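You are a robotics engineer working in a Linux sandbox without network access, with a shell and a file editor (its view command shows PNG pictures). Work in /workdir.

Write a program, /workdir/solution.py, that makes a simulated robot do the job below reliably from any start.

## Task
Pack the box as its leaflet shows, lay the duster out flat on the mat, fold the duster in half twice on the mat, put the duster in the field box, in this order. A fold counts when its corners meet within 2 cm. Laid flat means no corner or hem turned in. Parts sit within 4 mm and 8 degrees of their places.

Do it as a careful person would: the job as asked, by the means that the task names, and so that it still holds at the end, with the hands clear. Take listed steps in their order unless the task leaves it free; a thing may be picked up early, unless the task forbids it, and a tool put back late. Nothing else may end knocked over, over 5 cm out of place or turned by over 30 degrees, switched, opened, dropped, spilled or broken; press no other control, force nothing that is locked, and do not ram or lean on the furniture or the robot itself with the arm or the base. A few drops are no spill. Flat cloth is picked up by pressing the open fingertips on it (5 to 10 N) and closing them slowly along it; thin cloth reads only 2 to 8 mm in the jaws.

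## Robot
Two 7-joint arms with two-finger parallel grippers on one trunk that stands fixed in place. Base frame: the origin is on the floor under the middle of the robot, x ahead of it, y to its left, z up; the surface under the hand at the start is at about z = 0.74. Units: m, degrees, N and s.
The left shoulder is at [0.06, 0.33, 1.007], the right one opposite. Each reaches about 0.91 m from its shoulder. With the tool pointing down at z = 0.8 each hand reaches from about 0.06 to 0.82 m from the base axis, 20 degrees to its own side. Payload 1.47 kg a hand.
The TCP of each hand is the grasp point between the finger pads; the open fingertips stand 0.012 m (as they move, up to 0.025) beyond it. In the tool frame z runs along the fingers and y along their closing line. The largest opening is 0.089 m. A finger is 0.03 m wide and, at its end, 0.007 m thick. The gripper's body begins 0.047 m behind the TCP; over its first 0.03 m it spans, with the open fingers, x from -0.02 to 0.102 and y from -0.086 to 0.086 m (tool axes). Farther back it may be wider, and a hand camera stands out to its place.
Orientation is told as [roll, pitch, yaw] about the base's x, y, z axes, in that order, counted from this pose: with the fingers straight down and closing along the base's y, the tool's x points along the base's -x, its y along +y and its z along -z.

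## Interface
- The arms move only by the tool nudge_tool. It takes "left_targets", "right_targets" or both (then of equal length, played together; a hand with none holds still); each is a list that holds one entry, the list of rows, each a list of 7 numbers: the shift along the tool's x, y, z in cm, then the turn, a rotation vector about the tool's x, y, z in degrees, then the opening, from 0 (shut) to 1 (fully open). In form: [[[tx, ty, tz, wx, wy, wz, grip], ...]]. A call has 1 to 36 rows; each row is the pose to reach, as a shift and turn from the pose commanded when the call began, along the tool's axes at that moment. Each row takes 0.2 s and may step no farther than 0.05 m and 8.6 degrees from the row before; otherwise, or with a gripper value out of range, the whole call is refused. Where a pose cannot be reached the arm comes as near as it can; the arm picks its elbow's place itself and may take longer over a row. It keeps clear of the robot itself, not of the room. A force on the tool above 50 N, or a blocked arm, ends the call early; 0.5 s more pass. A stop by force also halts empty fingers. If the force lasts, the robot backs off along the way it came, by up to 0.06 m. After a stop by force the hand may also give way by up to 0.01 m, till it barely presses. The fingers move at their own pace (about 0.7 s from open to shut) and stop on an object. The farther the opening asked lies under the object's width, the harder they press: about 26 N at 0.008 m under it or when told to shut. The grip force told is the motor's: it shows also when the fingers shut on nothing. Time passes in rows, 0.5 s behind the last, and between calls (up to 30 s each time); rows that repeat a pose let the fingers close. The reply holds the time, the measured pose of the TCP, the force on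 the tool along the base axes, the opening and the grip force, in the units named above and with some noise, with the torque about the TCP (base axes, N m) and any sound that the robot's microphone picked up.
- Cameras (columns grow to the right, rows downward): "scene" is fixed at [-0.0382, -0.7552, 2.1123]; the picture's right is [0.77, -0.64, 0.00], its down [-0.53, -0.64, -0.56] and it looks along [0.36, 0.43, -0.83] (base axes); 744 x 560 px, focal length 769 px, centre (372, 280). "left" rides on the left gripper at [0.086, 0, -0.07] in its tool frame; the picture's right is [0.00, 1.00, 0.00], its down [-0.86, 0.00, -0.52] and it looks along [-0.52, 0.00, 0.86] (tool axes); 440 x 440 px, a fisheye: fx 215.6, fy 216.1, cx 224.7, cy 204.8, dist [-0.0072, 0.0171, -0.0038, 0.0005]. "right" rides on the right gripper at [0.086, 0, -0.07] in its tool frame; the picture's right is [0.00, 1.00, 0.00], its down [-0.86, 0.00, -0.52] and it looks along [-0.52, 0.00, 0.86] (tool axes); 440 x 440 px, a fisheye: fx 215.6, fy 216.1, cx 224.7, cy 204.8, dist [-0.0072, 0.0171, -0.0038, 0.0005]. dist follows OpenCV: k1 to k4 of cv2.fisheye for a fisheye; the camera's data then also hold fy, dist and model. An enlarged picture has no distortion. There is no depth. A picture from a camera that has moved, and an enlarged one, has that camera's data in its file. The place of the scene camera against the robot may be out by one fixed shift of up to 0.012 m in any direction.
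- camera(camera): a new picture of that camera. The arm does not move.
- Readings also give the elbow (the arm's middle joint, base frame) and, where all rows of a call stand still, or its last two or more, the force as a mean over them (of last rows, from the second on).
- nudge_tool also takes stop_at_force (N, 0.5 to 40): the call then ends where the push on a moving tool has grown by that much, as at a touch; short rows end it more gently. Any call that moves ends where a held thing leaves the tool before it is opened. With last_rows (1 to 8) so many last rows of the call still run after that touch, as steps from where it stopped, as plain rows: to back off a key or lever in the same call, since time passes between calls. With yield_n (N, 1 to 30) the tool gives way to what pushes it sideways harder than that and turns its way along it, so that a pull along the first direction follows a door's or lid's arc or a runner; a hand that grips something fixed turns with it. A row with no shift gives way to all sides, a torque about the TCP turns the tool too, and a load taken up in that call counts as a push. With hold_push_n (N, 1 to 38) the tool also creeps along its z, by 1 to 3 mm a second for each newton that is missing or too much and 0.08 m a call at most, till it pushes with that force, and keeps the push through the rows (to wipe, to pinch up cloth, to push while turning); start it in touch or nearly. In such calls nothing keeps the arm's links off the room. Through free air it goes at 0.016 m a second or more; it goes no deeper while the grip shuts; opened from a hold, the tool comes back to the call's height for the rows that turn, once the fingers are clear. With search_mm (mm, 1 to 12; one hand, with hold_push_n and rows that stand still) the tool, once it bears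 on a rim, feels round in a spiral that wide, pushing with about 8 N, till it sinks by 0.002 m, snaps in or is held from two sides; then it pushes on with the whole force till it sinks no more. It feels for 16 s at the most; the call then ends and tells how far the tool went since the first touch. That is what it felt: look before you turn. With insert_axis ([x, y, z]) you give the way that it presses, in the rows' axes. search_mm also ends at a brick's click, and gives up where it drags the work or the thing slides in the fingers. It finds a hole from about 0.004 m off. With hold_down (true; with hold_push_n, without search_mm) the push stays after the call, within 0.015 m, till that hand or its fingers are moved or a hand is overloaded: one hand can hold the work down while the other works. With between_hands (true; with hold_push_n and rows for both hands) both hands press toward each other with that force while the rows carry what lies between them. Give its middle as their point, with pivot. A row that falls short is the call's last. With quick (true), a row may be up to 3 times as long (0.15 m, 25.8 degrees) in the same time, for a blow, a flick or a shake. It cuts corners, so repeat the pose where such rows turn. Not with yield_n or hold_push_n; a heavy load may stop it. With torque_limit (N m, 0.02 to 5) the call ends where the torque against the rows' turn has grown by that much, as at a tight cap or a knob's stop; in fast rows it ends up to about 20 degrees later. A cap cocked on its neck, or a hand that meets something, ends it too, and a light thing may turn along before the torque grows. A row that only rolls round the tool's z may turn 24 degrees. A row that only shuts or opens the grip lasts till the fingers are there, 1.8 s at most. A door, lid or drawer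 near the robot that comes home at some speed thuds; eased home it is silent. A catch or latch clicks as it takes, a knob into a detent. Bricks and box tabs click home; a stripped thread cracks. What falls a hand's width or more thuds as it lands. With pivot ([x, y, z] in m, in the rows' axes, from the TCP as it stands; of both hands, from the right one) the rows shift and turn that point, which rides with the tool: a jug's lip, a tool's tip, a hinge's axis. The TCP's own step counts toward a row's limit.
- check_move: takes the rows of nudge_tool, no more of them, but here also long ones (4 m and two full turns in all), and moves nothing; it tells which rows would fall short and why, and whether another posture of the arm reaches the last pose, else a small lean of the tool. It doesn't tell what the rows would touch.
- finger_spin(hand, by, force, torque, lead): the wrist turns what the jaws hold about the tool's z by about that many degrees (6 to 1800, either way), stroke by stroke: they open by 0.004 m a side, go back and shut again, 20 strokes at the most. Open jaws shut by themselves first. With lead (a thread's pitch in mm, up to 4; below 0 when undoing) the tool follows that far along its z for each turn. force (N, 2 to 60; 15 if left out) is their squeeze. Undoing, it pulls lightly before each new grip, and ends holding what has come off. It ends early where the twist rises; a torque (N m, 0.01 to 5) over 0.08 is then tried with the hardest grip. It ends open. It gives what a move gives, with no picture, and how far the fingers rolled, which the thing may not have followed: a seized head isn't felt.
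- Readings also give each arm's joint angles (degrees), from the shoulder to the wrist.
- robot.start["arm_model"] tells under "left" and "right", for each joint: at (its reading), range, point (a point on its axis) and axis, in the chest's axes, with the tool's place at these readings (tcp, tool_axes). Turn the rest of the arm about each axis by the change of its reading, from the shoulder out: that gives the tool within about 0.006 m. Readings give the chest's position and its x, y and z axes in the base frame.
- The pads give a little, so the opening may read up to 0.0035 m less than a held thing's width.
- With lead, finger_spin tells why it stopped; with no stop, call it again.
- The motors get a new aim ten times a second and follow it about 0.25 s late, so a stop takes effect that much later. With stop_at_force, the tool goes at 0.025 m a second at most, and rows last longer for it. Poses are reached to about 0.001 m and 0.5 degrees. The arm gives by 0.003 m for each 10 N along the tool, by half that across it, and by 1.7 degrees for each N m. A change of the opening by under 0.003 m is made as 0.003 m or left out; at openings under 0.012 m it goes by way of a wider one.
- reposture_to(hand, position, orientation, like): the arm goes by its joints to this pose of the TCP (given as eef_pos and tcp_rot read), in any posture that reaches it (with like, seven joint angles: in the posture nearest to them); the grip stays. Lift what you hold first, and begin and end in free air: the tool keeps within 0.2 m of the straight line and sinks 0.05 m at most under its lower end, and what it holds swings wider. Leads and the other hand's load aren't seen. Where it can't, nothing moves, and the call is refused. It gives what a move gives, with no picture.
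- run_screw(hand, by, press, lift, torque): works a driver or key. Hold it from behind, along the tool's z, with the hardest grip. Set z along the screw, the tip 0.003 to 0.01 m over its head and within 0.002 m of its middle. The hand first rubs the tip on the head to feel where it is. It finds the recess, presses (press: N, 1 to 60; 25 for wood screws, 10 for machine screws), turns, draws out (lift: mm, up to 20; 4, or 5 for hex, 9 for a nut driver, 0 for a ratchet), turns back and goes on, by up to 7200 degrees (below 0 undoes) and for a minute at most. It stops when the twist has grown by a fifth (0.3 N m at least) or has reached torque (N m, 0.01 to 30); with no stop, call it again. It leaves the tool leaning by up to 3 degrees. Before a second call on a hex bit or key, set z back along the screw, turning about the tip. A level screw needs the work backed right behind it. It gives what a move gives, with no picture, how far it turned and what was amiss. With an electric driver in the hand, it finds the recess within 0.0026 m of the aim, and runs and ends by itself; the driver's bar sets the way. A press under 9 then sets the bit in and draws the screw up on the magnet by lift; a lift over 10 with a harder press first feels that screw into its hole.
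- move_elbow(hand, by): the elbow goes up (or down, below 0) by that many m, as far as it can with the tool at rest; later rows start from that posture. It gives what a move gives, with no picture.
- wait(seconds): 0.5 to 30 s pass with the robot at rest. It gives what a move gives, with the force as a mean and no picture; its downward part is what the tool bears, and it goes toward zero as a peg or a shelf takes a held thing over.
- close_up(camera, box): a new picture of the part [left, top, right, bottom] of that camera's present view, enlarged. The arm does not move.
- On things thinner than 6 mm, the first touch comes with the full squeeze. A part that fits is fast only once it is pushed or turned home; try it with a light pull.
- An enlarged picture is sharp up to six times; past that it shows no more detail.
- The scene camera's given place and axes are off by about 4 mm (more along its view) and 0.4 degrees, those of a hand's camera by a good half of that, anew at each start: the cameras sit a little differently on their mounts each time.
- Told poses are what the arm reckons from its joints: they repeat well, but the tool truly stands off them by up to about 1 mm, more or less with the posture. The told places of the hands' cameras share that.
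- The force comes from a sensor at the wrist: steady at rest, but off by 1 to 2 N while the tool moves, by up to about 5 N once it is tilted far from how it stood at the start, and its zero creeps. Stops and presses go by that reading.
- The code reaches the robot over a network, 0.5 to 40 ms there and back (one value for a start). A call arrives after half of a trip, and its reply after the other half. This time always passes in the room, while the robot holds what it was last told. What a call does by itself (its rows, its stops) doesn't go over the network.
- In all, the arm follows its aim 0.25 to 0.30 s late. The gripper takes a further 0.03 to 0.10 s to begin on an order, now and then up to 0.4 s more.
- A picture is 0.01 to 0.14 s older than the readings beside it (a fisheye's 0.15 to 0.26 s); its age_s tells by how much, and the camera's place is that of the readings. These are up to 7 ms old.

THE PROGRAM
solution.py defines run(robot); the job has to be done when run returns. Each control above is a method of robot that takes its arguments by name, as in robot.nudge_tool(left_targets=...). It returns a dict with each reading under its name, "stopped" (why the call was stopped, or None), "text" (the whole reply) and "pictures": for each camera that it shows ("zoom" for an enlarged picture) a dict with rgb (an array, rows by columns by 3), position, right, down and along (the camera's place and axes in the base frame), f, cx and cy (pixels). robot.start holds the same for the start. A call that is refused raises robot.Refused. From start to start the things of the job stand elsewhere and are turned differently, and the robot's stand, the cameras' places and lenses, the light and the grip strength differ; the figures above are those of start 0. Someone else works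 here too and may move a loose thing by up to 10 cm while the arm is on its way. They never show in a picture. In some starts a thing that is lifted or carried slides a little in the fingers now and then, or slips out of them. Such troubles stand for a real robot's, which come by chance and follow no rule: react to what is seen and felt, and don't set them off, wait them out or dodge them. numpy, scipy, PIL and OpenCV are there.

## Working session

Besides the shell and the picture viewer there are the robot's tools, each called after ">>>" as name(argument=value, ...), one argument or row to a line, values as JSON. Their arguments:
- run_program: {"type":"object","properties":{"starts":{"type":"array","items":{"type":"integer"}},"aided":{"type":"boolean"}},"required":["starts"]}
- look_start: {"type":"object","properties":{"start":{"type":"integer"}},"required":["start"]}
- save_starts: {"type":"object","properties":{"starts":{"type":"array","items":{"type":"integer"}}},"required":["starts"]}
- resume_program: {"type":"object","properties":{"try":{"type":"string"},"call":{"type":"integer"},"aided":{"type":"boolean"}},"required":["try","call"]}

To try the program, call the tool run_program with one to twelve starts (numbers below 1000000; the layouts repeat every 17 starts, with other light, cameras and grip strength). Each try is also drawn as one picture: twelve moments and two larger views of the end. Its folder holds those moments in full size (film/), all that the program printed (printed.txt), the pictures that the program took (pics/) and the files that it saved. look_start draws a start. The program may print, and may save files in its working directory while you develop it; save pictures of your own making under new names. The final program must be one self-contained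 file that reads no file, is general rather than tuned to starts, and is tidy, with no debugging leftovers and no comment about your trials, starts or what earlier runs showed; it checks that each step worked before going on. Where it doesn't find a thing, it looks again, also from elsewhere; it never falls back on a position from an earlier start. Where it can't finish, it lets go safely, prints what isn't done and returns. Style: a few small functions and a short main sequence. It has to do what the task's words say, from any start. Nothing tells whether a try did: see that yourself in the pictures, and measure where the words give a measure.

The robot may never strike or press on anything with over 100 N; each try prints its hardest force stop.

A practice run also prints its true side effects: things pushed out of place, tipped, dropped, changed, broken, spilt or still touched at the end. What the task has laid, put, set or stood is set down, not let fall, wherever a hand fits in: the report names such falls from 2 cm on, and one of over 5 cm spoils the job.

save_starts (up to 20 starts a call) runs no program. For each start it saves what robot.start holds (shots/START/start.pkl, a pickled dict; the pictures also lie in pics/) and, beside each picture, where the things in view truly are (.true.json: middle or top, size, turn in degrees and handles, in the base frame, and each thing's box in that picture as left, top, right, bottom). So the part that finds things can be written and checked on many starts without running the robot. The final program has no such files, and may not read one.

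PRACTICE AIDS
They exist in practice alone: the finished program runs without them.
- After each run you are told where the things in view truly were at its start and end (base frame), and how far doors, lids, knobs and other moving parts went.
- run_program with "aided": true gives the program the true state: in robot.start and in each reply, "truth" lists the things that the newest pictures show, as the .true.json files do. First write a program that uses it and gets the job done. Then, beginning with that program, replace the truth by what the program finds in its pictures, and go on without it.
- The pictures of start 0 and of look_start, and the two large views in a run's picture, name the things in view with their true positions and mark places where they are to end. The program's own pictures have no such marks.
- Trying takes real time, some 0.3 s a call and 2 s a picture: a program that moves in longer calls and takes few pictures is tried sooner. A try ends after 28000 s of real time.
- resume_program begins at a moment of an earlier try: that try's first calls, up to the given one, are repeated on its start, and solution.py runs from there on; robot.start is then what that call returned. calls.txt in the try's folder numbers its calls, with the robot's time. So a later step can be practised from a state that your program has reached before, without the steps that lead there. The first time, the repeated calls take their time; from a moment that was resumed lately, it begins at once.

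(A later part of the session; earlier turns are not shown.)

```bash
cd /workdir && wc -l dev/*.py | tail -60 && cat dev/core.py
```

```text
     1 dev/t.py
    25 dev/t_box.py
    16 dev/t_box2.py
    43 dev/t_box3.py
    21 dev/t_box4.py
    30 dev/t_box5.py
    13 dev/t_cal.py
    23 dev/t_col.py
    15 dev/t_det.py
    17 dev/t_det2.py
    10 dev/t_ex.py
    21 dev/t_ex2.py
    27 dev/t_fall.py
     5 dev/t_g2.py
    23 dev/t_glue.py
    19 dev/t_held.py
     9 dev/t_keep.py
     8 dev/t_mat.py
    10 dev/t_mat2.py
    21 dev/t_part.py
    17 dev/t_plan.py
    18 dev/t_plan2.py
    18 dev/t_rec.py
    19 dev/t_sc.py
    17 dev/t_sc2.py
    20 dev/t_slot.py
    22 dev/t_sv.py
    30 dev/t_sv2.py
    17 dev/t_sv3.py
    13 dev/t_sv4.py
    21 dev/t_wb.py
    10 dev/t_x.py
    10 dev/tile.py
    20 dev/tools.py
    43 dev/x.py
    52 dev/x1.py
   112 dev/x10.py
   103 dev/x11.py
    24 dev/x12.py
    33 dev/x13.py
    48 dev/x14.py
    36 dev/x15.py
    40 dev/x16.py
    38 dev/x17.py
    42 dev/x18.py
    38 dev/x19.py
    31 dev/x2.py
    41 dev/x20.py
    39 dev/x21.py
    42 dev/x22.py
    10 dev/x23.py
    26 dev/x24.py
    53 dev/x3.py
    52 dev/x4.py
    70 dev/x5.py
    45 dev/x6.py
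    62 dev/x7.py
    67 dev/x8.py
    78 dev/x9.py
  7754 total
import itertools

import numpy as np
import cv2
from scipy import ndimage, optimize
from scipy.spatial.transform import Rotation as Rot

TABLE = 0.74
HANDS = ('left', 'right')
SIDE = {'left': 1, 'right': -1}
OTHER = {'left': 'right', 'right': 'left'}
SHOULDER = {'left': np.array([0.06, 0.33, 1.007]), 'right': np.array([0.06, -0.33, 1.007])}
FULL_OPEN = 0.0887
TOOL_DOWN = np.diag([-1.0, 1.0, -1.0])
LOW = TABLE + 0.024                 # height of the TCP with the shut fingertips on the table
UP = np.array([0, 0, 1, 0, 0, 0, 0.0])


class Trouble(Exception):
    """A step could not be done."""


def note(*words):
    pass


def unit(deg):
    return np.array([np.cos(np.radians(deg)), np.sin(np.radians(deg))])


def bearing(v):
    return float(np.degrees(np.arctan2(v[1], v[0])))


def wrap(deg, period=360):
    return (deg + period / 2) % period - period / 2


def dist(a, b):
    return float(np.linalg.norm(np.asarray(a) - np.asarray(b)))


def square(centre, half, z=TABLE):
    return [[centre[0] + a * half[0], centre[1] + b * half[1], z] for a in (-1, 0, 1) for b in (-1, 0, 1)]


def retreat(opening):
    """How far the fingertips draw back as they open."""
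    return 0.013 * opening ** 3


def orient(yaw, lean=(0, 0)):
    """Tool axes for a yaw and a lean (degrees, the level direction in which the fingers point)."""
    tilt = Rot.from_rotvec([lean[1], -lean[0], 0], degrees=True)
    return (tilt * Rot.from_euler('z', yaw, degrees=True)).as_matrix() @ TOOL_DOWN


def angles(axes):
    """The yaw and the lean of these tool axes."""
    z = axes[:, 2]
    lean = unit(bearing(z)) * np.degrees(np.arccos(np.clip(-z[2], -1, 1)))
    return -bearing((orient(0, lean).T @ axes)[:, 0]), lean


def azimuth(hand, p):
    return bearing(np.asarray(p[:2]) - SHOULDER[hand][:2])


def wrist_span(hand, p, lean=(0, 0)):
    """Distance from the shoulder to the wrist; the arm is straight at 0.649 m."""
    z = orient(0, lean)[:, 2]
    w = np.asarray(p) - 0.247 * z - SHOULDER[hand]
    return np.hypot(w @ z, np.linalg.norm(w - (w @ z) * z) - 0.076)


def pose(p, yaw, lean=(0, 0), grip=0.0):
    return np.array([*p, yaw, *lean, grip], float)


def reaching(hand, p, yaw, grip=0.0):
    """A pose that leans as much as the arm needs: outward when far away, inward when high and close to the shoulder."""
    out = unit(azimuth(hand, p))
    far = next((a for a in range(0, 80, 2) if wrist_span(hand, p, out * a) < 0.63), 80)
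    close = np.clip(200 * (0.38 - dist(p[:2], SHOULDER[hand][:2])), 0, 25) * np.clip((p[2] - 0.8) / 0.15, 0, 1)
    return pose(p, yaw, out * (far or -close), grip)


def wrist_turn(hand, p, yaw):
    """How far the last joint stands from its middle; it ends at about 170 degrees."""
    return abs(yaw - azimuth(hand, p) - 180)


def hull(q):
    """Level corners of the gripper's body and camera at a pose."""
    shape = np.array([[-0.025, 0.088], [0.03, 0.088], [0.105, 0.03], [0.105, -0.03], [0.03, -0.088], [-0.025, -0.088]])
    return q[:2] + shape @ [-unit(q[3]), unit(q[3] + 90)]


class Arms:
    """Moves the hands through poses [x, y, z, yaw, lean x, lean y, grip]; yaw counts whole turns of the wrist."""

    def __init__(self, robot):
        self.robot = robot
        self.state = robot.start
        self.grip = {h: min(1.0, self.width(h) / FULL_OPEN) for h in HANDS}

    def pos(self, hand):
        return np.array(self.state[hand + '_eef_pos'], float)

    def axes(self, hand):
        return Rot.from_euler('xyz', self.state[hand + '_tcp_rot'], degrees=True).as_matrix() @ TOOL_DOWN

    def force(self, hand):
        return np.array(self.state[hand + '_force'], float)

    def width(self, hand):
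        return self.state[hand + '_gripper_width']

    def now(self, hand):
        yaw, lean = angles(self.axes(hand))
        guess = azimuth(hand, self.pos(hand)) + 180 + SIDE[hand] * self.state[hand + '_joint angles'][6]
        return pose(self.pos(hand), guess + wrap(yaw - guess), lean, self.grip[hand])

    def but(self, hand, p=None, yaw=None, lean=None, grip=None):
        """The present pose with some of its parts changed."""
        q = self.now(hand)
        for part, value in ((slice(0, 3), p), (3, yaw), (slice(4, 6), lean), (6, grip)):
            if value is not None:
                q[part] = value
        return q

    def send(self, rows, **options):
        for hand, poses in rows.items():
            p, axes = self.pos(hand), self.axes(hand)
            options[hand + '_targets'] = [[
                np.r_[axes.T @ (q[:3] - p) * 100,
                      Rot.from_matrix(axes.T @ orient(q[3], q[4:6])).as_rotvec(degrees=True),
                      np.clip(q[6], 0, 1)].tolist() for q in poses]]
            self.grip[hand] = poses[-1][6]
        self.state = self.robot.nudge_tool(**options)
        note('sent', self.state, len(poses))

    def lift_elbow(self, hand):
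        """Brings the elbow back up if it has swung aside, as it does bit by bit."""
        side = np.cross(self.pos(hand) - 0.247 * self.axes(hand)[:, 2] - SHOULDER[hand], UP[:3])
        if abs((self.state[hand + '_elbow'] - SHOULDER[hand]) @ side) > 0.11 * np.linalg.norm(side):
            self.state = self.robot.move_elbow(hand=hand, by=0.4)
            note('ELBOW', hand, self.state[hand + '_elbow'], self.state['time_s'])

    def move(self, ways, step=0.045, turn=8.0, **options):
        """Plays lists of waypoints, one list a hand, together. Tells whether all hands arrived."""
        if options.get('quick'):
            step, turn = 2 * step, 2.5 * turn
        for hand in ways:
            if self.pos(hand)[2] > TABLE + 0.15:
                self.lift_elbow(hand)
        rows = {h: [self.now(h)] for h in ways}
        for k in range(max(len(w) for w in ways.values())):
            legs = {h: (rows[h][-1], w[min(k, len(w) - 1)]) for h, w in ways.items()}
            n = max(max(dist(a[:3], b[:3]) / step, np.linalg.norm(a[3:6] - b[3:6]) / turn * 1.05, 1) for a, b in legs.values())
            n = int(np.ceil(n))
            for h, (a, b) in legs.items():
                rows[h] += [a + (b - a) * i / n for i in range(1, n + 1)]
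        rows = {h: r[1:] for h, r in rows.items()}
        while True:
            n = min(next((i for i, q in enumerate(r[:36]) if np.linalg.norm(q[3:6] - self.now(h)[3:6]) > 165), 36)
                    for h, r in rows.items())
            part = {h: r[:n] for h, r in rows.items()}
            rows = {h: r[n:] for h, r in rows.items()}
            self.send(part, **options)
            if self.state['stopped'] or any(dist(self.pos(h), r[-1][:3]) > 0.012 for h, r in part.items()):
                note('short', {h: (self.now(h), r[-1]) for h, r in part.items()})
                return False
            if not any(rows.values()):
                return True

    def aim_camera(self, poses):
        """Goes quickly to these poses and rests there, since a picture is older than the readings."""
        return self.move({h: [q] * 3 for h, q in poses.items()}, quick=True)

    def picture(self, camera):
        reply = self.robot.camera(camera=camera)
        note('picture', reply)
        return reply['pictures'][camera]

    def zoom(self, camera, points):
        """An enlarged picture that just holds these points."""
        cam = lens(self, camera)
        uv = project(cam, np.asarray(points, float))
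        size = np.array(cam['rgb'].shape[1::-1])
        lo, hi = np.clip(uv.min(0), 0, size - 20), np.clip(uv.max(0), 20, size)
        reply = self.robot.close_up(camera=camera, box=[int(v) for v in (*lo, *np.maximum(hi, lo + 19))])
        note('picture', reply)
        return reply['pictures']['zoom']


def lens(arms, camera):
    """The camera's data at the present pose, good enough to aim an enlargement."""
    cam = dict(arms.robot.start['pictures'][camera])
    if camera != 'scene':
        axes = arms.axes(camera)
        cam.update(position=arms.pos(camera) + axes @ [0.086, 0, -0.07], right=axes[:, 1],
                   down=axes @ [-0.855, 0, -0.518], along=axes @ [-0.518, 0, 0.855])
    return cam


def project(pic, points):
    d = np.asarray(points, float) - pic['position']
    x, y, z = d @ pic['right'], d @ pic['down'], d @ pic['along']
    if pic.get('model') == 'fisheye':
        r = np.hypot(x, y) + 1e-12
        t = np.arctan2(r, z)
        scale = t * np.polyval([*pic['dist'][::-1], 1], t * t) / r
    else:
        scale = 1 / np.maximum(z, 1e-3)
    return np.stack([pic['cx'] + pic['f'] * scale * x, pic['cy'] + pic.get('fy', pic['f']) * scale * y], -1)


def sample(pic, points, image=None):
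    """The picture's colours at a grid of points in space; black outside the picture."""
    uv = (project(pic, points) - 0.5).astype(np.float32)
    return cv2.remap(pic['rgb'] if image is None else image, uv[..., 0], uv[..., 1], cv2.INTER_LINEAR)


class Plan:
    """A level grid; rows run along x and columns along y."""

    def __init__(self, centre, half, z=TABLE, res=0.001):
        self.res, self.origin = res, np.asarray(centre[:2]) - half
        n = np.round(2 * np.broadcast_to(half, 2) / res).astype(int)
        x, y = np.meshgrid(*(self.origin[i] + res * np.arange(n[i]) for i in (0, 1)), indexing='ij')
        self.points = np.dstack([x, y, np.full_like(x, z)])

    def xy(self, pixels):
        """Base coordinates of (column, row) pixels."""
        return self.origin + self.res * np.asarray(pixels, float)[..., ::-1]
```

```bash
cd /workdir && cat dev/cloth.py
```

```text
# ---------------------------------------------------------------- handling the duster

ONE_LAYER, TWO_LAYERS = 0.0017, 0.0021


class Nip:
    """A pinch that shuts on a point, along a heading. If it pushes, the finger ahead stands still and the other does the way."""

    def __init__(self, point, heading, yaw, opening=0.5, push=False, leans=(0, 0)):
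        self.point, self.heading, self.opening, self.push, self.leans = point, heading, opening, push, leans
        self.yaw = yaw + wrap(heading + 90 - yaw, 180)

    def at(self, shut):
        lean = np.interp(shut, np.linspace(0, 1, len(self.leans)), self.leans)
        opening = self.opening * (1 - shut)
        back = self.push * opening * FULL_OPEN / 2 + (LOW - TABLE) * np.radians(lean)
        return pose([*(self.point - back * unit(self.heading)), LOW + 0.003 - retreat(opening)], self.yaw, lean * unit(self.heading), opening)


def tip_nip(tip, heading, yaw, depth=0.037, opening=0.5, leans=(0, 0)):
    """Pushes a tip of the cloth up against the finger that stands `depth` behind it."""
    return Nip(tip + depth * unit(heading), heading, yaw, opening, True, leans)


def aim(point, yaw, lean=(0, 0), grip=0.0, finger=0):
    """The pose that puts the middle of the fingertips, or the pad of one finger (-1 or 1), at a point."""
    return pose(np.asarray(point) - orient(yaw, lean) @ [0, finger * grip * FULL_OPEN / 2, LOW - TABLE - retreat(grip)], yaw, lean, grip)


def shifted(q, heading, by, up=0.0):
    return q + [*(by * unit(heading)), up, 0, 0, 0, 0]


def opening_from(q, heading, stages):
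    """Poses that open the hand while one fingertip stays and the other goes along the heading."""
    return [shifted(q, heading, t * FULL_OPEN / 2, -retreat(t)) + [0, 0, 0, 0, 0, 0, t] for t in stages]


class Strip:
    """The folded duster as seen from two opposite sides, in whose mean the camera's errors cancel."""

    def __init__(self, views, size):
        a, b = (view.fit(size, free=True) for view in views)
        self.along = wrap(a.angle + wrap(b.angle - a.angle, 180) / 2, 180)
        self.rect = Rect(*(a.centre + b.centre) / 2, self.along, *(a.size + b.size) / 2)
        self.rims = [(view.rim - rect.centre) @ self.rect.axes.T for view, rect in zip(views, (a, b))]
        self.stray = min(abs(rect.outside(view.rim)).max() for view, rect in zip(views, (a, b)))

    def middle(self, side, beyond):
        """The point this far beyond the middle of the right (0) or the left (1) long side."""
        rim, sign, half = np.vstack(self.rims), 2 * side - 1, self.rect.size / 2
        ends = [rim[(end * rim[:, 0] > 0.8 * half[0]) & (abs(rim[:, 1]) < half[1] - 0.02)] for end in (-1, 1)]
        u = np.mean([np.polyval(np.polyfit(end[:, 1], end[:, 0], 1), sign * half[1]) for end in ends])
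        v = np.median(rim[(abs(rim[:, 0] - u) < 0.03) & (sign * rim[:, 1] > 0), 1])
        return self.rect.centre + [u, v + sign * beyond] @ self.rect.axes


class Duster:
    def __init__(self, arms, mat):
        self.arms, self.mat = arms, np.asarray(mat)
        self.y = max(0.03, mat[1] - 0.025)
        self.plan = Plan(self.mat + [0.03, 0], (0.33, 0.36), TABLE + 0.004)
        self.allowed = self.plan.points[..., 1] > mat[1] - 0.312

    # ---- looking

    def parked(self, hand):
        return pose([0.55, self.mat[1] + 0.32, 1.02] if hand == 'left' else [0.42, self.mat[1] - 0.38, 1.02], 180, grip=1)

    def viewpoint(self, hand, centre, height, yaw=None):
        yaw = 180 + 90 * SIDE[hand] if yaw is None else yaw
        return reaching(hand, [*(centre - 0.04 * unit(yaw)), height], yaw, 1)

    def look(self, hand, centre, half):
        return Outline(self.arms.zoom(hand, square(centre, half)), self.plan, self.allowed)

    def survey(self, centre=None, half=(0.29, 0.31), height=1.12, yaw=None):
        centre = self.mat + [0.02, 0] if centre is None else centre
        self.arms.move({'left': [self.viewpoint('left', centre, height, yaw)], 'right': [self.parked('right')]}, quick=True)
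        return self.look('left', centre, half)

    def measure(self, centre, size):
        """The duster's rectangle, as the mean of two opposite views in which the camera's errors cancel, and how far its outline strays."""
        half = [np.hypot(*size) / 2 + 0.02] * 2
        turns = (90, 270) if self.arms.now('left')[3] < 180 else (270, 90)
        views = [self.survey(centre, half, 0.9 + size[0] / 2, yaw) for yaw in turns]
        strip = Strip(views, size)
        show('measure', draw(views[1], rect=strip.rect)[100:600, 100:640])  # debug
        note('MEASURE', strip.rect.centre, strip.rect.size, round(strip.along, 1), 'stray', round(strip.stray, 4))  # debug
        return strip

    def hang_length(self, holder):
        arms = self.arms
        top = arms.pos(holder) + (LOW - TABLE) * arms.axes(holder)[:, 2]
        pic = arms.picture(OTHER[holder])
        across = unit(bearing(top - pic['position']) + 90)
        u, z = np.meshgrid(np.arange(-0.13, 0.13, 0.002), np.arange(top[2], TABLE - 0.06, -0.002))
        points = np.dstack([top[0] + u * across[0], top[1] + u * across[1], z])
        mask = largest(sample(pic, points, yellowness(pic['rgb'])) > 0.13)
        return max(0.22, top[2] - z[mask].min(initial=top[2]))

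    # ---- pinching, carrying and letting go

    def in_reach(self, hand, q):
        """Whether the hand can work in this pose, clear of its own shoulder and of what stands round the mat."""
        body = hull(q) - self.mat
        by_the_parts = body[:, 0].min() < 0.04 and body[:, 0].max() > -0.05
        # Close to its shoulder an arm swings its elbow out, the left one toward the wall beside the mat.
        closest = max(0.21, 0.275 - 0.5 * self.mat[1]) if hand == 'left' else 0.21
        return (q[0] > 0.215 and abs(q[1] - self.mat[1]) < 0.29 and body[:, 0].max() < 0.285
                and not (by_the_parts and body[:, 1].min() < -0.325)
                and dist(q[:2], SHOULDER[hand][:2]) > closest and wrist_span(hand, [*q[:2], 0.86]) < 0.645)

    def carry(self, ways, holders, **options):
        arrived = self.arms.move(ways, **options)
        if any(self.arms.width(h) < 0.0008 for h in holders):
            raise Trouble('the duster slipped')
        if not arrived and 'stop_at_force' not in options:
            raise Trouble('a hand was stopped on its way')

    def lift_off(self, hands):
        self.arms.move({h: [self.arms.now(h) + 0.09 * UP] for h in hands})

    def touch(self, poses, force):
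        if not all(self.in_reach(h, q) for h, q in poses.items()):
            raise Trouble('the place is out of reach')
        self.carry({h: [q + 0.09 * UP] for h, q in poses.items()}, (), quick=True)
        self.carry({h: [q + 0.02 * UP, q] for h, q in poses.items()}, ())
        self.arms.send({h: [q] * 4 for h, q in poses.items()}, hold_push_n=force)

    def rub(self, nips, stages, force):
        """Works the fingers along the cloth under a light press."""
        sunk = {h: self.arms.pos(h)[2] - nip.at(round(stages[0]))[2] for h, nip in nips.items()}
        self.arms.send({h: [nip.at(t) + [*(0.0006 * (i % 2) * (not nip.push) * unit(nip.yaw)), sunk[h], 0, 0, 0, 0] for i, t in enumerate(stages)]
                        for h, nip in nips.items()}, hold_push_n=force)

    def pinch(self, nips, force=6):
        """Pinches the cloth; tells which hands came up empty."""
        self.touch({h: nip.at(0) for h, nip in nips.items()}, force)
        self.rub(nips, np.r_[np.linspace(0.1, 1, 10), 1], force)
        note('widths', {h: self.arms.width(h) for h in nips})  # debug
        return [h for h in nips if self.arms.width(h) < ONE_LAYER]

    def unpinch(self, nips):
        """Lets go by the reverse of the pinch, which draws the pleat flat again."""
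        self.arms.send({h: [nip.at(1)] * 4 for h, nip in nips.items()}, hold_push_n=5)
        self.rub(nips, np.linspace(0.85, 0, 8), 5)
        self.lift_off(nips)

    def take(self, hands, find):
        """Pinches the tips that find(hand) names as (point, inward heading, yaw), trying deeper after a miss."""
        for depth, opening, force in ((0.037, 0.5, 6), (0.042, 0.55, 10), (0.055, 0.5, 8)):
            hands = self.pinch({h: tip_nip(*find(h), depth, opening) for h in hands}, force)
            if not hands:
                return
            self.arms.move({h: [self.arms.now(h) + 0.03 * UP] for h in hands})
        raise Trouble('the pinch does not take')

    def release(self, hands, gap=0.17):
        arms = self.arms
        arms.move({h: [arms.but(h, grip=arms.width(h) / FULL_OPEN + gap)] for h in hands})
        arms.move({h: [arms.now(h) + 0.09 * UP] for h in hands}, step=0.03)

    def plough(self, outward, hover):
        """Lets go of corners: opens outward under a light press, then strokes the pleat out just above the cloth."""
        arms = self.arms
        arms.send({h: [arms.now(h) - 0.004 * UP] * 4 for h in outward}, hold_push_n=3)
        arms.send({h: [arms.now(h) + [*(unit(b) * t * FULL_OPEN / 2), -retreat(t), 0, 0, 0, t] for t in (0.1, 0.17, 0.25, 0.32, 0.4, 0.4)]
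                   for h, b in outward.items()}, hold_push_n=3)
        strokes = {h: arms.now(h) + hover * UP for h in outward}
        for h, q in strokes.items():
            ends = (q + [*(d * unit(outward[h])), 0, 0, 0, 0, 0] for d in (0.055, 0.045, 0.035, 0.025, 0.015))
            strokes[h] = [q, next((end for end in ends if self.in_reach(h, end)), q)]
        arms.move(strokes, step=0.007)
        self.lift_off(outward)

    def let_go(self):
        """Sets down whatever the hands still hold."""
        arms = self.arms
        full = [h for h in HANDS if arms.grip[h] < 0.05 and arms.width(h) > 0.0008]
        for h in set(HANDS) - set(full):
            arms.move({h: [arms.but(h, [*arms.pos(h)[:2], max(arms.pos(h)[2], 0.95)], grip=0.5), self.parked(h)]})
        if full:
            arms.move({h: [arms.but(h, [0.45, self.y + 0.11 * SIDE[h], LOW + 0.02], lean=(0, 0))] for h in full})
            self.release(full)

    def pair(self, legs, width, yaws):
        """Ways for both hands, `width` apart, through legs of (middle, height, bearing of their line)."""
        return {h: [reaching(h, [*(middle + SIDE[h] * width / 2 * unit(line)), LOW + height], yaws[h]) for middle, height, line in legs]
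                for h in HANDS}

    def hoist(self, middle, height, line, yaws):
        """Lifts the cloth as it lies between the hands, and carries it to hang at this place; returns their distance."""
        left, right = (self.arms.now(h) for h in HANDS)
        width, was = dist(left[:2], right[:2]) + 0.003, line + wrap(bearing(left - right) - line)
        first = np.clip((left + right)[:2] / 2, [0.33, self.y - 0.1], [0.58, self.y + 0.1])
        ways = {h: [] for h in HANDS}
        for t in np.linspace(0, 1, 2 + int(abs(line - was) / 12)):
            turned = {h: q[3] + (yaws[h] - q[3]) * t for h, q in zip(HANDS, (left, right))}
            for h, way in self.pair([(first + (middle - first) * t, height, was + (line - was) * t)], width, turned).items():
                ways[h] += way
        self.carry(ways, HANDS, step=0.035)
        return width

    def stretch(self, middle, height, span, yaws):
        """Hangs the cloth from both hands and pulls it taut from about this span; returns the true span."""
        place = [(middle, height, 90)]
        self.carry(self.pair(place, span - 0.03, yaws), HANDS, step=0.04)
        self.carry(self.pair(place, span + 0.07, yaws), HANDS, step=0.003, stop_at_force=2.0)
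        note('stretched', round(span, 3), round(dist(self.arms.pos('left'), self.arms.pos('right')), 3))  # debug
        return dist(self.arms.pos('left')[:2], self.arms.pos('right')[:2]) - 0.006

    def lay(self, start, end, hang, width, yaws, line=90):
        """Lowers the hanging cloth while drawing it out on the mat."""
        way = unit(bearing(end - start))
        self.carry(self.pair([(start, hang + 0.005, line), (start + 0.06 * way, hang - 0.025, line),
                              (end - 0.035 * way, 0.02, line), (end, 0.005, line)], width, yaws), HANDS, step=0.025)

    def runway(self, hang):
        """The near and the far end of the hands' way when they lay out cloth that hangs this long."""
        return np.array([np.interp(hang, (0.29, 0.38), (0.31, 0.245)), self.y]), np.array([0.65, self.y])

    # ---- laying out flat

    def grab(self, outline, middle):
        """Takes the duster with one hand, by a tip or in its middle."""
        spots = [(p + 0.025 * unit(heading), angle * 0.001 - dist(p, outline.centre) + 5 * max(0, p[0] - 0.64))
                 for p, heading, angle in outline.tips(widest=170)] + [(outline.centre, -1 if middle else 1)]
        choices = [(cost + 0.2 * wrist_span(h, [*p, 0.87]), h, Nip(p, 0, 180 + 20 * SIDE[h], 0.6)) for p, cost in spots for h in HANDS]
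        choices = [c for c in choices if self.in_reach(c[1], c[2].at(0))]
        if not choices:
            raise Trouble('the duster lies out of reach')
        _, hand, nip = min(choices, key=lambda c: c[0])
        show('heap', draw(outline, [nip.point]))  # debug
        self.arms.move({OTHER[hand]: [self.parked(OTHER[hand])]}, quick=True)
        if self.pinch({hand: nip}, 8):
            raise Trouble('the pinch does not take')
        return hand

    def trail(self, holder):
        """Hangs the duster from one hand, draws its lowest tip out on the mat and takes that with the other hand."""
        arms, picker, s = self.arms, OTHER[holder], SIDE[holder]
        top = np.array([0.46, self.mat[1] - 0.06 * s, 1.29])
        watch = pose([0.45, self.mat[1] - 0.36 * s, 1.04], 180 - 90 * s, (0, 28 * s), 1)
        self.carry({holder: [reaching(holder, (arms.pos(holder) + top) / 2, arms.now(holder)[3]), reaching(holder, top, 180)],
                    picker: [watch]}, [holder])
        length = self.hang_length(holder)
        note('hang', length)  # debug
        a = [0.46, top[1], min(top[2], LOW + length + 0.03)]
        b = [0.46, self.mat[1] + 0.25 * s, max(LOW + length - 0.15, 0.8)]
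        view = self.viewpoint(picker, np.array([0.46, self.mat[1] - 0.14 * s]), 1.04)
        self.carry({holder: [reaching(holder, p, 180) for p in (a, b)], picker: [watch, view]}, [holder], step=0.035)

        def find(_):
            arms.move({picker: [view]}, quick=True)
            o = self.look(picker, [0.46, self.mat[1] + 0.02 * s], (0.17, 0.19))
            end = o.rim[np.argmax(np.linalg.norm(o.rim - b[:2], axis=1) * (s * (o.rim[:, 1] - b[1]) < 0))]
            tip = next((t for t in o.tips() if dist(t[0], end) < 0.02), (end, bearing(b[:2] - end)))
            show('trail', draw(o, [tip[0]]))  # debug
            return tip[0], tip[1], 180
        self.take([picker], find)
        return length

    def third_corner(self):
        """With the cloth laid out double along its diagonal, a corner next to the one that the left hand holds."""
        held = self.arms.pos('left')[:2]
        self.arms.move({'right': [self.viewpoint('right', np.array([0.45, self.y - 0.07]), 1.12)]}, quick=True)
        o = self.look('right', [0.45, self.y], (0.22, 0.27))
        tips = [t for t in o.tips() if t[0][0] > held[0] + 0.1 and 0.24 < dist(t[0], held) < 0.43]
        show('W', draw(o, [t[0] for t in tips]))  # debug
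        if not tips:
            raise Trouble('no third corner shows')
        tip = min(tips, key=lambda t: abs(dist(t[0], held) - 0.375) + 0.0005 * abs(t[2] - 90))
        return tip[0], tip[1], 270

    def unfurl(self, holder):
        """Finds two opposite corners by hanging, then a third, and draws the duster out by the side between them."""
        arms = self.arms
        for enough in (0.475, 0.475, 0.45, 0.43, 0):
            length = self.trail(holder)
            if length > enough:
                break
            self.carry({holder: [arms.but(holder, [*arms.pos(holder)[:2], LOW + 0.03], lean=(0, 0))]}, HANDS)
            self.release([holder])
            holder = OTHER[holder]
        yaws, (near, far) = dict.fromkeys(HANDS, 180), self.runway(0.29)
        self.lay(far, near, 0.24, self.stretch(far, 0.27, length - 0.06, yaws), yaws)
        self.release(['right'], 0.45)
        self.take(['right'], lambda _: self.third_corner())
        span = dist(arms.pos('left')[:2], arms.pos('right')[:2])
        hang, yaws = 0.29 if span > 0.3 else 0.38, {'left': 225, 'right': 315}
        width = self.stretch(far, hang + 0.025, span, yaws)
        # Turning the other face down once lets a half that rides on top fall open.
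        self.carry(self.pair([(near, 0.07, 90), (near + [0.03, 0], hang + 0.04, 90), (far, hang + 0.025, 90)], width, yaws), HANDS, step=0.04)
        self.lay(far, self.runway(hang)[0], hang, width, yaws)
        self.plough({h: 135 * SIDE[h] for h in HANDS}, 0.002)

    def holds(self, outline, flip):
        """Ways to take the duster by a side, as (flaw, {hand: (tip, heading, yaw)}, the hands' turns, hanging length, way of laying)."""
        for flaw, p, q, length in outline.sides():
            facing = wrap(bearing(q - p) - 90)
            near = abs(facing) > 125
            skew = wrap(facing - 180 * near)
            tips, turns = {}, {}
            for h, tip in zip(HANDS, (p, q) if near else (q, p)):
                heading = skew - SIDE[h] * (45 if near else 135)
                turns[h] = flip * SIDE[h] * (90 if near else -90) - skew
                ends = [[x, self.y + SIDE[h] * length / 2] for x in (0.27, 0.65)]
                yaws = [y for y in heading + 90 + 180 * np.arange(-2, 4) if self.in_reach(h, tip_nip(tip, heading, y).at(0))]
                strains = {y: max(wrist_turn(h, tip, y), *(wrist_turn(h, e, y + turns[h]) for e in ends)) for y in yaws}
                if strains and min(strains.values()) < 155:
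                    tips[h] = (tip, heading, min(strains, key=strains.get))
            if len(tips) == 2 and abs(skew) < 110:
                yield flaw, tips, turns, 0.29 if length > 0.35 else 0.38, -1 if near != flip else 1

    def redraw(self, tips, turns, hang, way):
        """Hangs the duster by the two corners of a side and draws it out again."""
        self.take(HANDS, tips.get)
        yaws = {h: self.arms.now(h)[3] + turns[h] for h in HANDS}
        start, end = self.runway(hang)[::way]
        self.lay(start, end, hang, self.hoist(start, hang + 0.03, 90, yaws), yaws)
        self.plough({h: SIDE[h] * (90 - 45 * way) for h in HANDS}, 0.002)

    def iron(self, outline, rect):
        """Sets the shut fingers behind untidy corners, two at a time, and sweeps one finger out over each."""
        arms = self.arms
        for inward in ((135, 45) if rect.centre[0] > 0.46 else (45, 135)):
            poses, sweeps, worst = {}, {}, 0
            for h in HANDS:
                u = unit(wrap(rect.angle, 90) - SIDE[h] * inward)
                corner = min(rect.corners(), key=lambda c: c @ u)
                gap = dist(corner, outline.nearest(corner))
                depth, worst = np.clip(2 * gap + 0.03, 0.075, 0.14), max(worst, gap)
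                for yaw in (180 + 20 * SIDE[h], 180 + 110 * SIDE[h], 180 - 70 * SIDE[h]):
                    end = Nip(corner + 0.03 * u, bearing(u), yaw).at(1)
                    if h not in poses and self.in_reach(h, end) and wrist_turn(h, end, end[3]) < 155:
                        poses[h], sweeps[h] = Nip(corner + depth * u, bearing(u), yaw).at(1), u * (0.03 - depth)
            if poses and (worst > 0.006 or outline.area < 0.985 * DUSTER.prod()):
                self.touch(poses, 4)
                arms.send({h: [arms.now(h) + [*(sweeps[h] * t), -retreat(t), 0, 0, 0, t] for t in np.r_[np.linspace(0.15, 1, 13), 1]]
                           for h in poses}, hold_push_n=4)
                self.lift_off(poses)

    def lay_flat(self, last=None):
        """Works on the duster until it shows its whole outline; returns its rectangle."""
        redraws = 0
        for attempt in range(14):
            try:
                outline = self.survey()
                share = outline.area / DUSTER.prod()
                rect = outline.fit(DUSTER, free=share > 0.96)
                gap, stray = outline.corner_gaps(rect).max(), abs(rect.outside(outline.rim)).max()
                report(self, outline, rect, str(last))  # debug
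                if last != 'misplaced' and share > 0.975 and stray < 0.01 and gap < (0.011 if last == 'ironed' else 0.008):
                    return rect
                if self.arms.state['time_s'] > CAP: break  # debug
                was, last = last, 'failed'
                hold = min(self.holds(outline, redraws % 3 == 2), key=lambda c: c[0], default=None)
                if share > 0.93 and was not in ('ironed', 'misplaced'):
                    self.iron(outline, rect)
                    last = 'ironed'
                elif hold and share > 0.6 and was != 'failed':
                    redraws += 1
                    note('HOLD', round(hold[0], 3), hold[2:])  # debug
                    show('hold', draw(outline, [t[0] for t in hold[1].values()])[40:640, 60:660])  # debug
                    self.redraw(*hold[1:])
                    last = 'redrawn'
                else:
                    self.unfurl(self.grab(outline, attempt % 2))
                    last = 'unfurled'
            except Trouble as trouble:
                note('TROUBLE', trouble)  # debug
                self.let_go()
        raise Trouble('the duster does not lie flat')

    # ---- folding

    def check_fold(self, centre, size):
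        strip = self.measure(centre, size)
        meet(self.arms, 'fold', strip.rect)  # debug
        if False and (strip.stray > 0.018 or (abs(strip.rect.size - size) > 0.016).any()):
            raise Trouble('the edges of the fold do not meet')
        return strip

    def first_fold(self, rect):
        """Lifts the duster by both ends of its long middle line and lays the hanging halves down together."""
        for force in (6, 10, 14):
            rect = self.measure(rect.centre, DUSTER).rect
            line = 55 + wrap(rect.angle - 55, 180)
            ends = {h: rect.centre + SIDE[h] * (rect.size[0] / 2 - 0.014) * unit(line) for h in HANDS}
            nips = {h: Nip(ends[h], line + 90, line + 180) for h in HANDS}
            if not self.in_reach('left', nips['left'].at(0)):
                nips['left'] = Nip(ends['left'], line + 90, line)
            if not self.pinch(nips, force):
                break
            self.unpinch(nips)
        else:
            raise Trouble('the pinch does not take')
        centre, way = np.array([0.457, max(0.02, self.mat[1] - 0.1)]), unit(102)
        yaws, start = {h: nip.yaw - line + 12 for h, nip in nips.items()}, centre - 0.145 * way
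        self.lay(start, centre + 0.06 * way, 0.135, self.hoist(start, 0.16, 12, yaws), yaws, 12)
        self.release(HANDS)
        return self.check_fold(centre, DUSTER * [1.01, 0.51])

    def pinch_strip(self, strip, hover):
        """Pinches the middle of the crease and, pushing the upper layer's edge aside, that of the lower layer at the open side."""
        arms = self.arms
        nips = {'left': Nip(strip.middle(1, -0.012), strip.along, strip.along + 270), 'right': Nip(strip.middle(0, -0.001), strip.along, strip.along + 90)}
        left, right = (nips[h].at(0) for h in HANDS)
        beside = shifted(right, strip.along - 90, 0.025)
        self.carry({'left': [left + 0.09 * UP], 'right': [beside + 0.09 * UP]}, (), quick=True)
        self.carry({'left': [left + 0.02 * UP], 'right': [beside + 0.02 * UP, beside]}, ())
        arms.send({'right': [beside] * 5}, hold_push_n=2.5)
        rise = (arms.pos('right')[2] - beside[2] + hover) * UP
        note('TOUCH', arms.pos('right')[2], arms.force('right'))  # debug
        arms.send({'right': [beside + 0.008 * UP]})
        arms.move({'right': [beside + rise, right + rise]}, step=0.005)
        side(arms, 'in', ['right'])  # debug
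        arms.move({'left': [left]})
        arms.send({'left': [left] * 4, 'right': [arms.now('right')] * 4}, hold_push_n=7)
        self.rub(nips, np.r_[np.linspace(0.1, 1, 10), 1], 7)
        side(arms, 'pinched')  # debug
        return nips

    def second_fold(self, strip):
        """Lifts the strip by its middle and lays the hanging halves down together."""
        nips = self.pinch_strip(strip, 0.003)
        spots = {'left': nips['left'].point, 'right': nips['right'].point - 0.011 * unit(strip.along + 90)}
        way = lambda legs: {h: [pose([*(spots[h] + u * unit(strip.along)), LOW + z], nips[h].yaw) for u, z in legs] for h in HANDS}
        self.carry(way([(0, 0.09), (0, 0.2), (0.12, 0.2)]), HANDS, step=0.028)
        side(self.arms, 'hang', box=(90, 60, 360, 330))  # debug
        self.carry(way([(0.12, 0.185), (0.045, 0.14), (-0.015, 0.09), (-0.105, 0.025), (-0.14, 0.008)]), HANDS, step=0.025)
        side(self.arms, 'down', box=(90, 60, 360, 330))  # debug
        self.release(HANDS)
        return self.check_fold(strip.rect.centre - 0.04 * unit(strip.along), DUSTER * 0.51)

    def stow(self, strip, bay):
        arms, rect = self.arms, strip.rect
        along = wrap(rect.angle, 180)
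        arms.move({'left': [self.parked('left')]}, quick=True)
        p = rect.centre - (rect.size[0] / 2 - 0.006) * unit(along)
        if self.pinch({'right': Nip(p + 0.024 * unit(along), along, 90, 0.55, True)}, 8):
            raise Trouble('the pinch does not take')
        c = rect.centre + 0.03 * unit(along)
        way = [pose([*(c + dist(c, arms.pos('right')[:2]) * unit(180 + a)), 0.82], 90 + a) for a in np.linspace(along, 98, 7)]
        over = lambda y, z, lean=10: pose([bay[0], bay[1] + y, z], 188, (lean, 0))
        self.carry({'right': way + [over(0.2, 0.84, 0), over(0.12, 0.85), over(0, 0.85)]}, ['right'], step=0.025)
        self.carry({'right': [over(-0.06, 0.83), over(-0.088, 0.779)]}, ['right'], step=0.015)
        self.release(['right'])
        arms.move({'right': [self.viewpoint('right', np.array(bay), 1.0, 90)]}, quick=True)
        show('end', arms.zoom('right', square(bay, (0.14, 0.16)))['rgb'])  # debug
```

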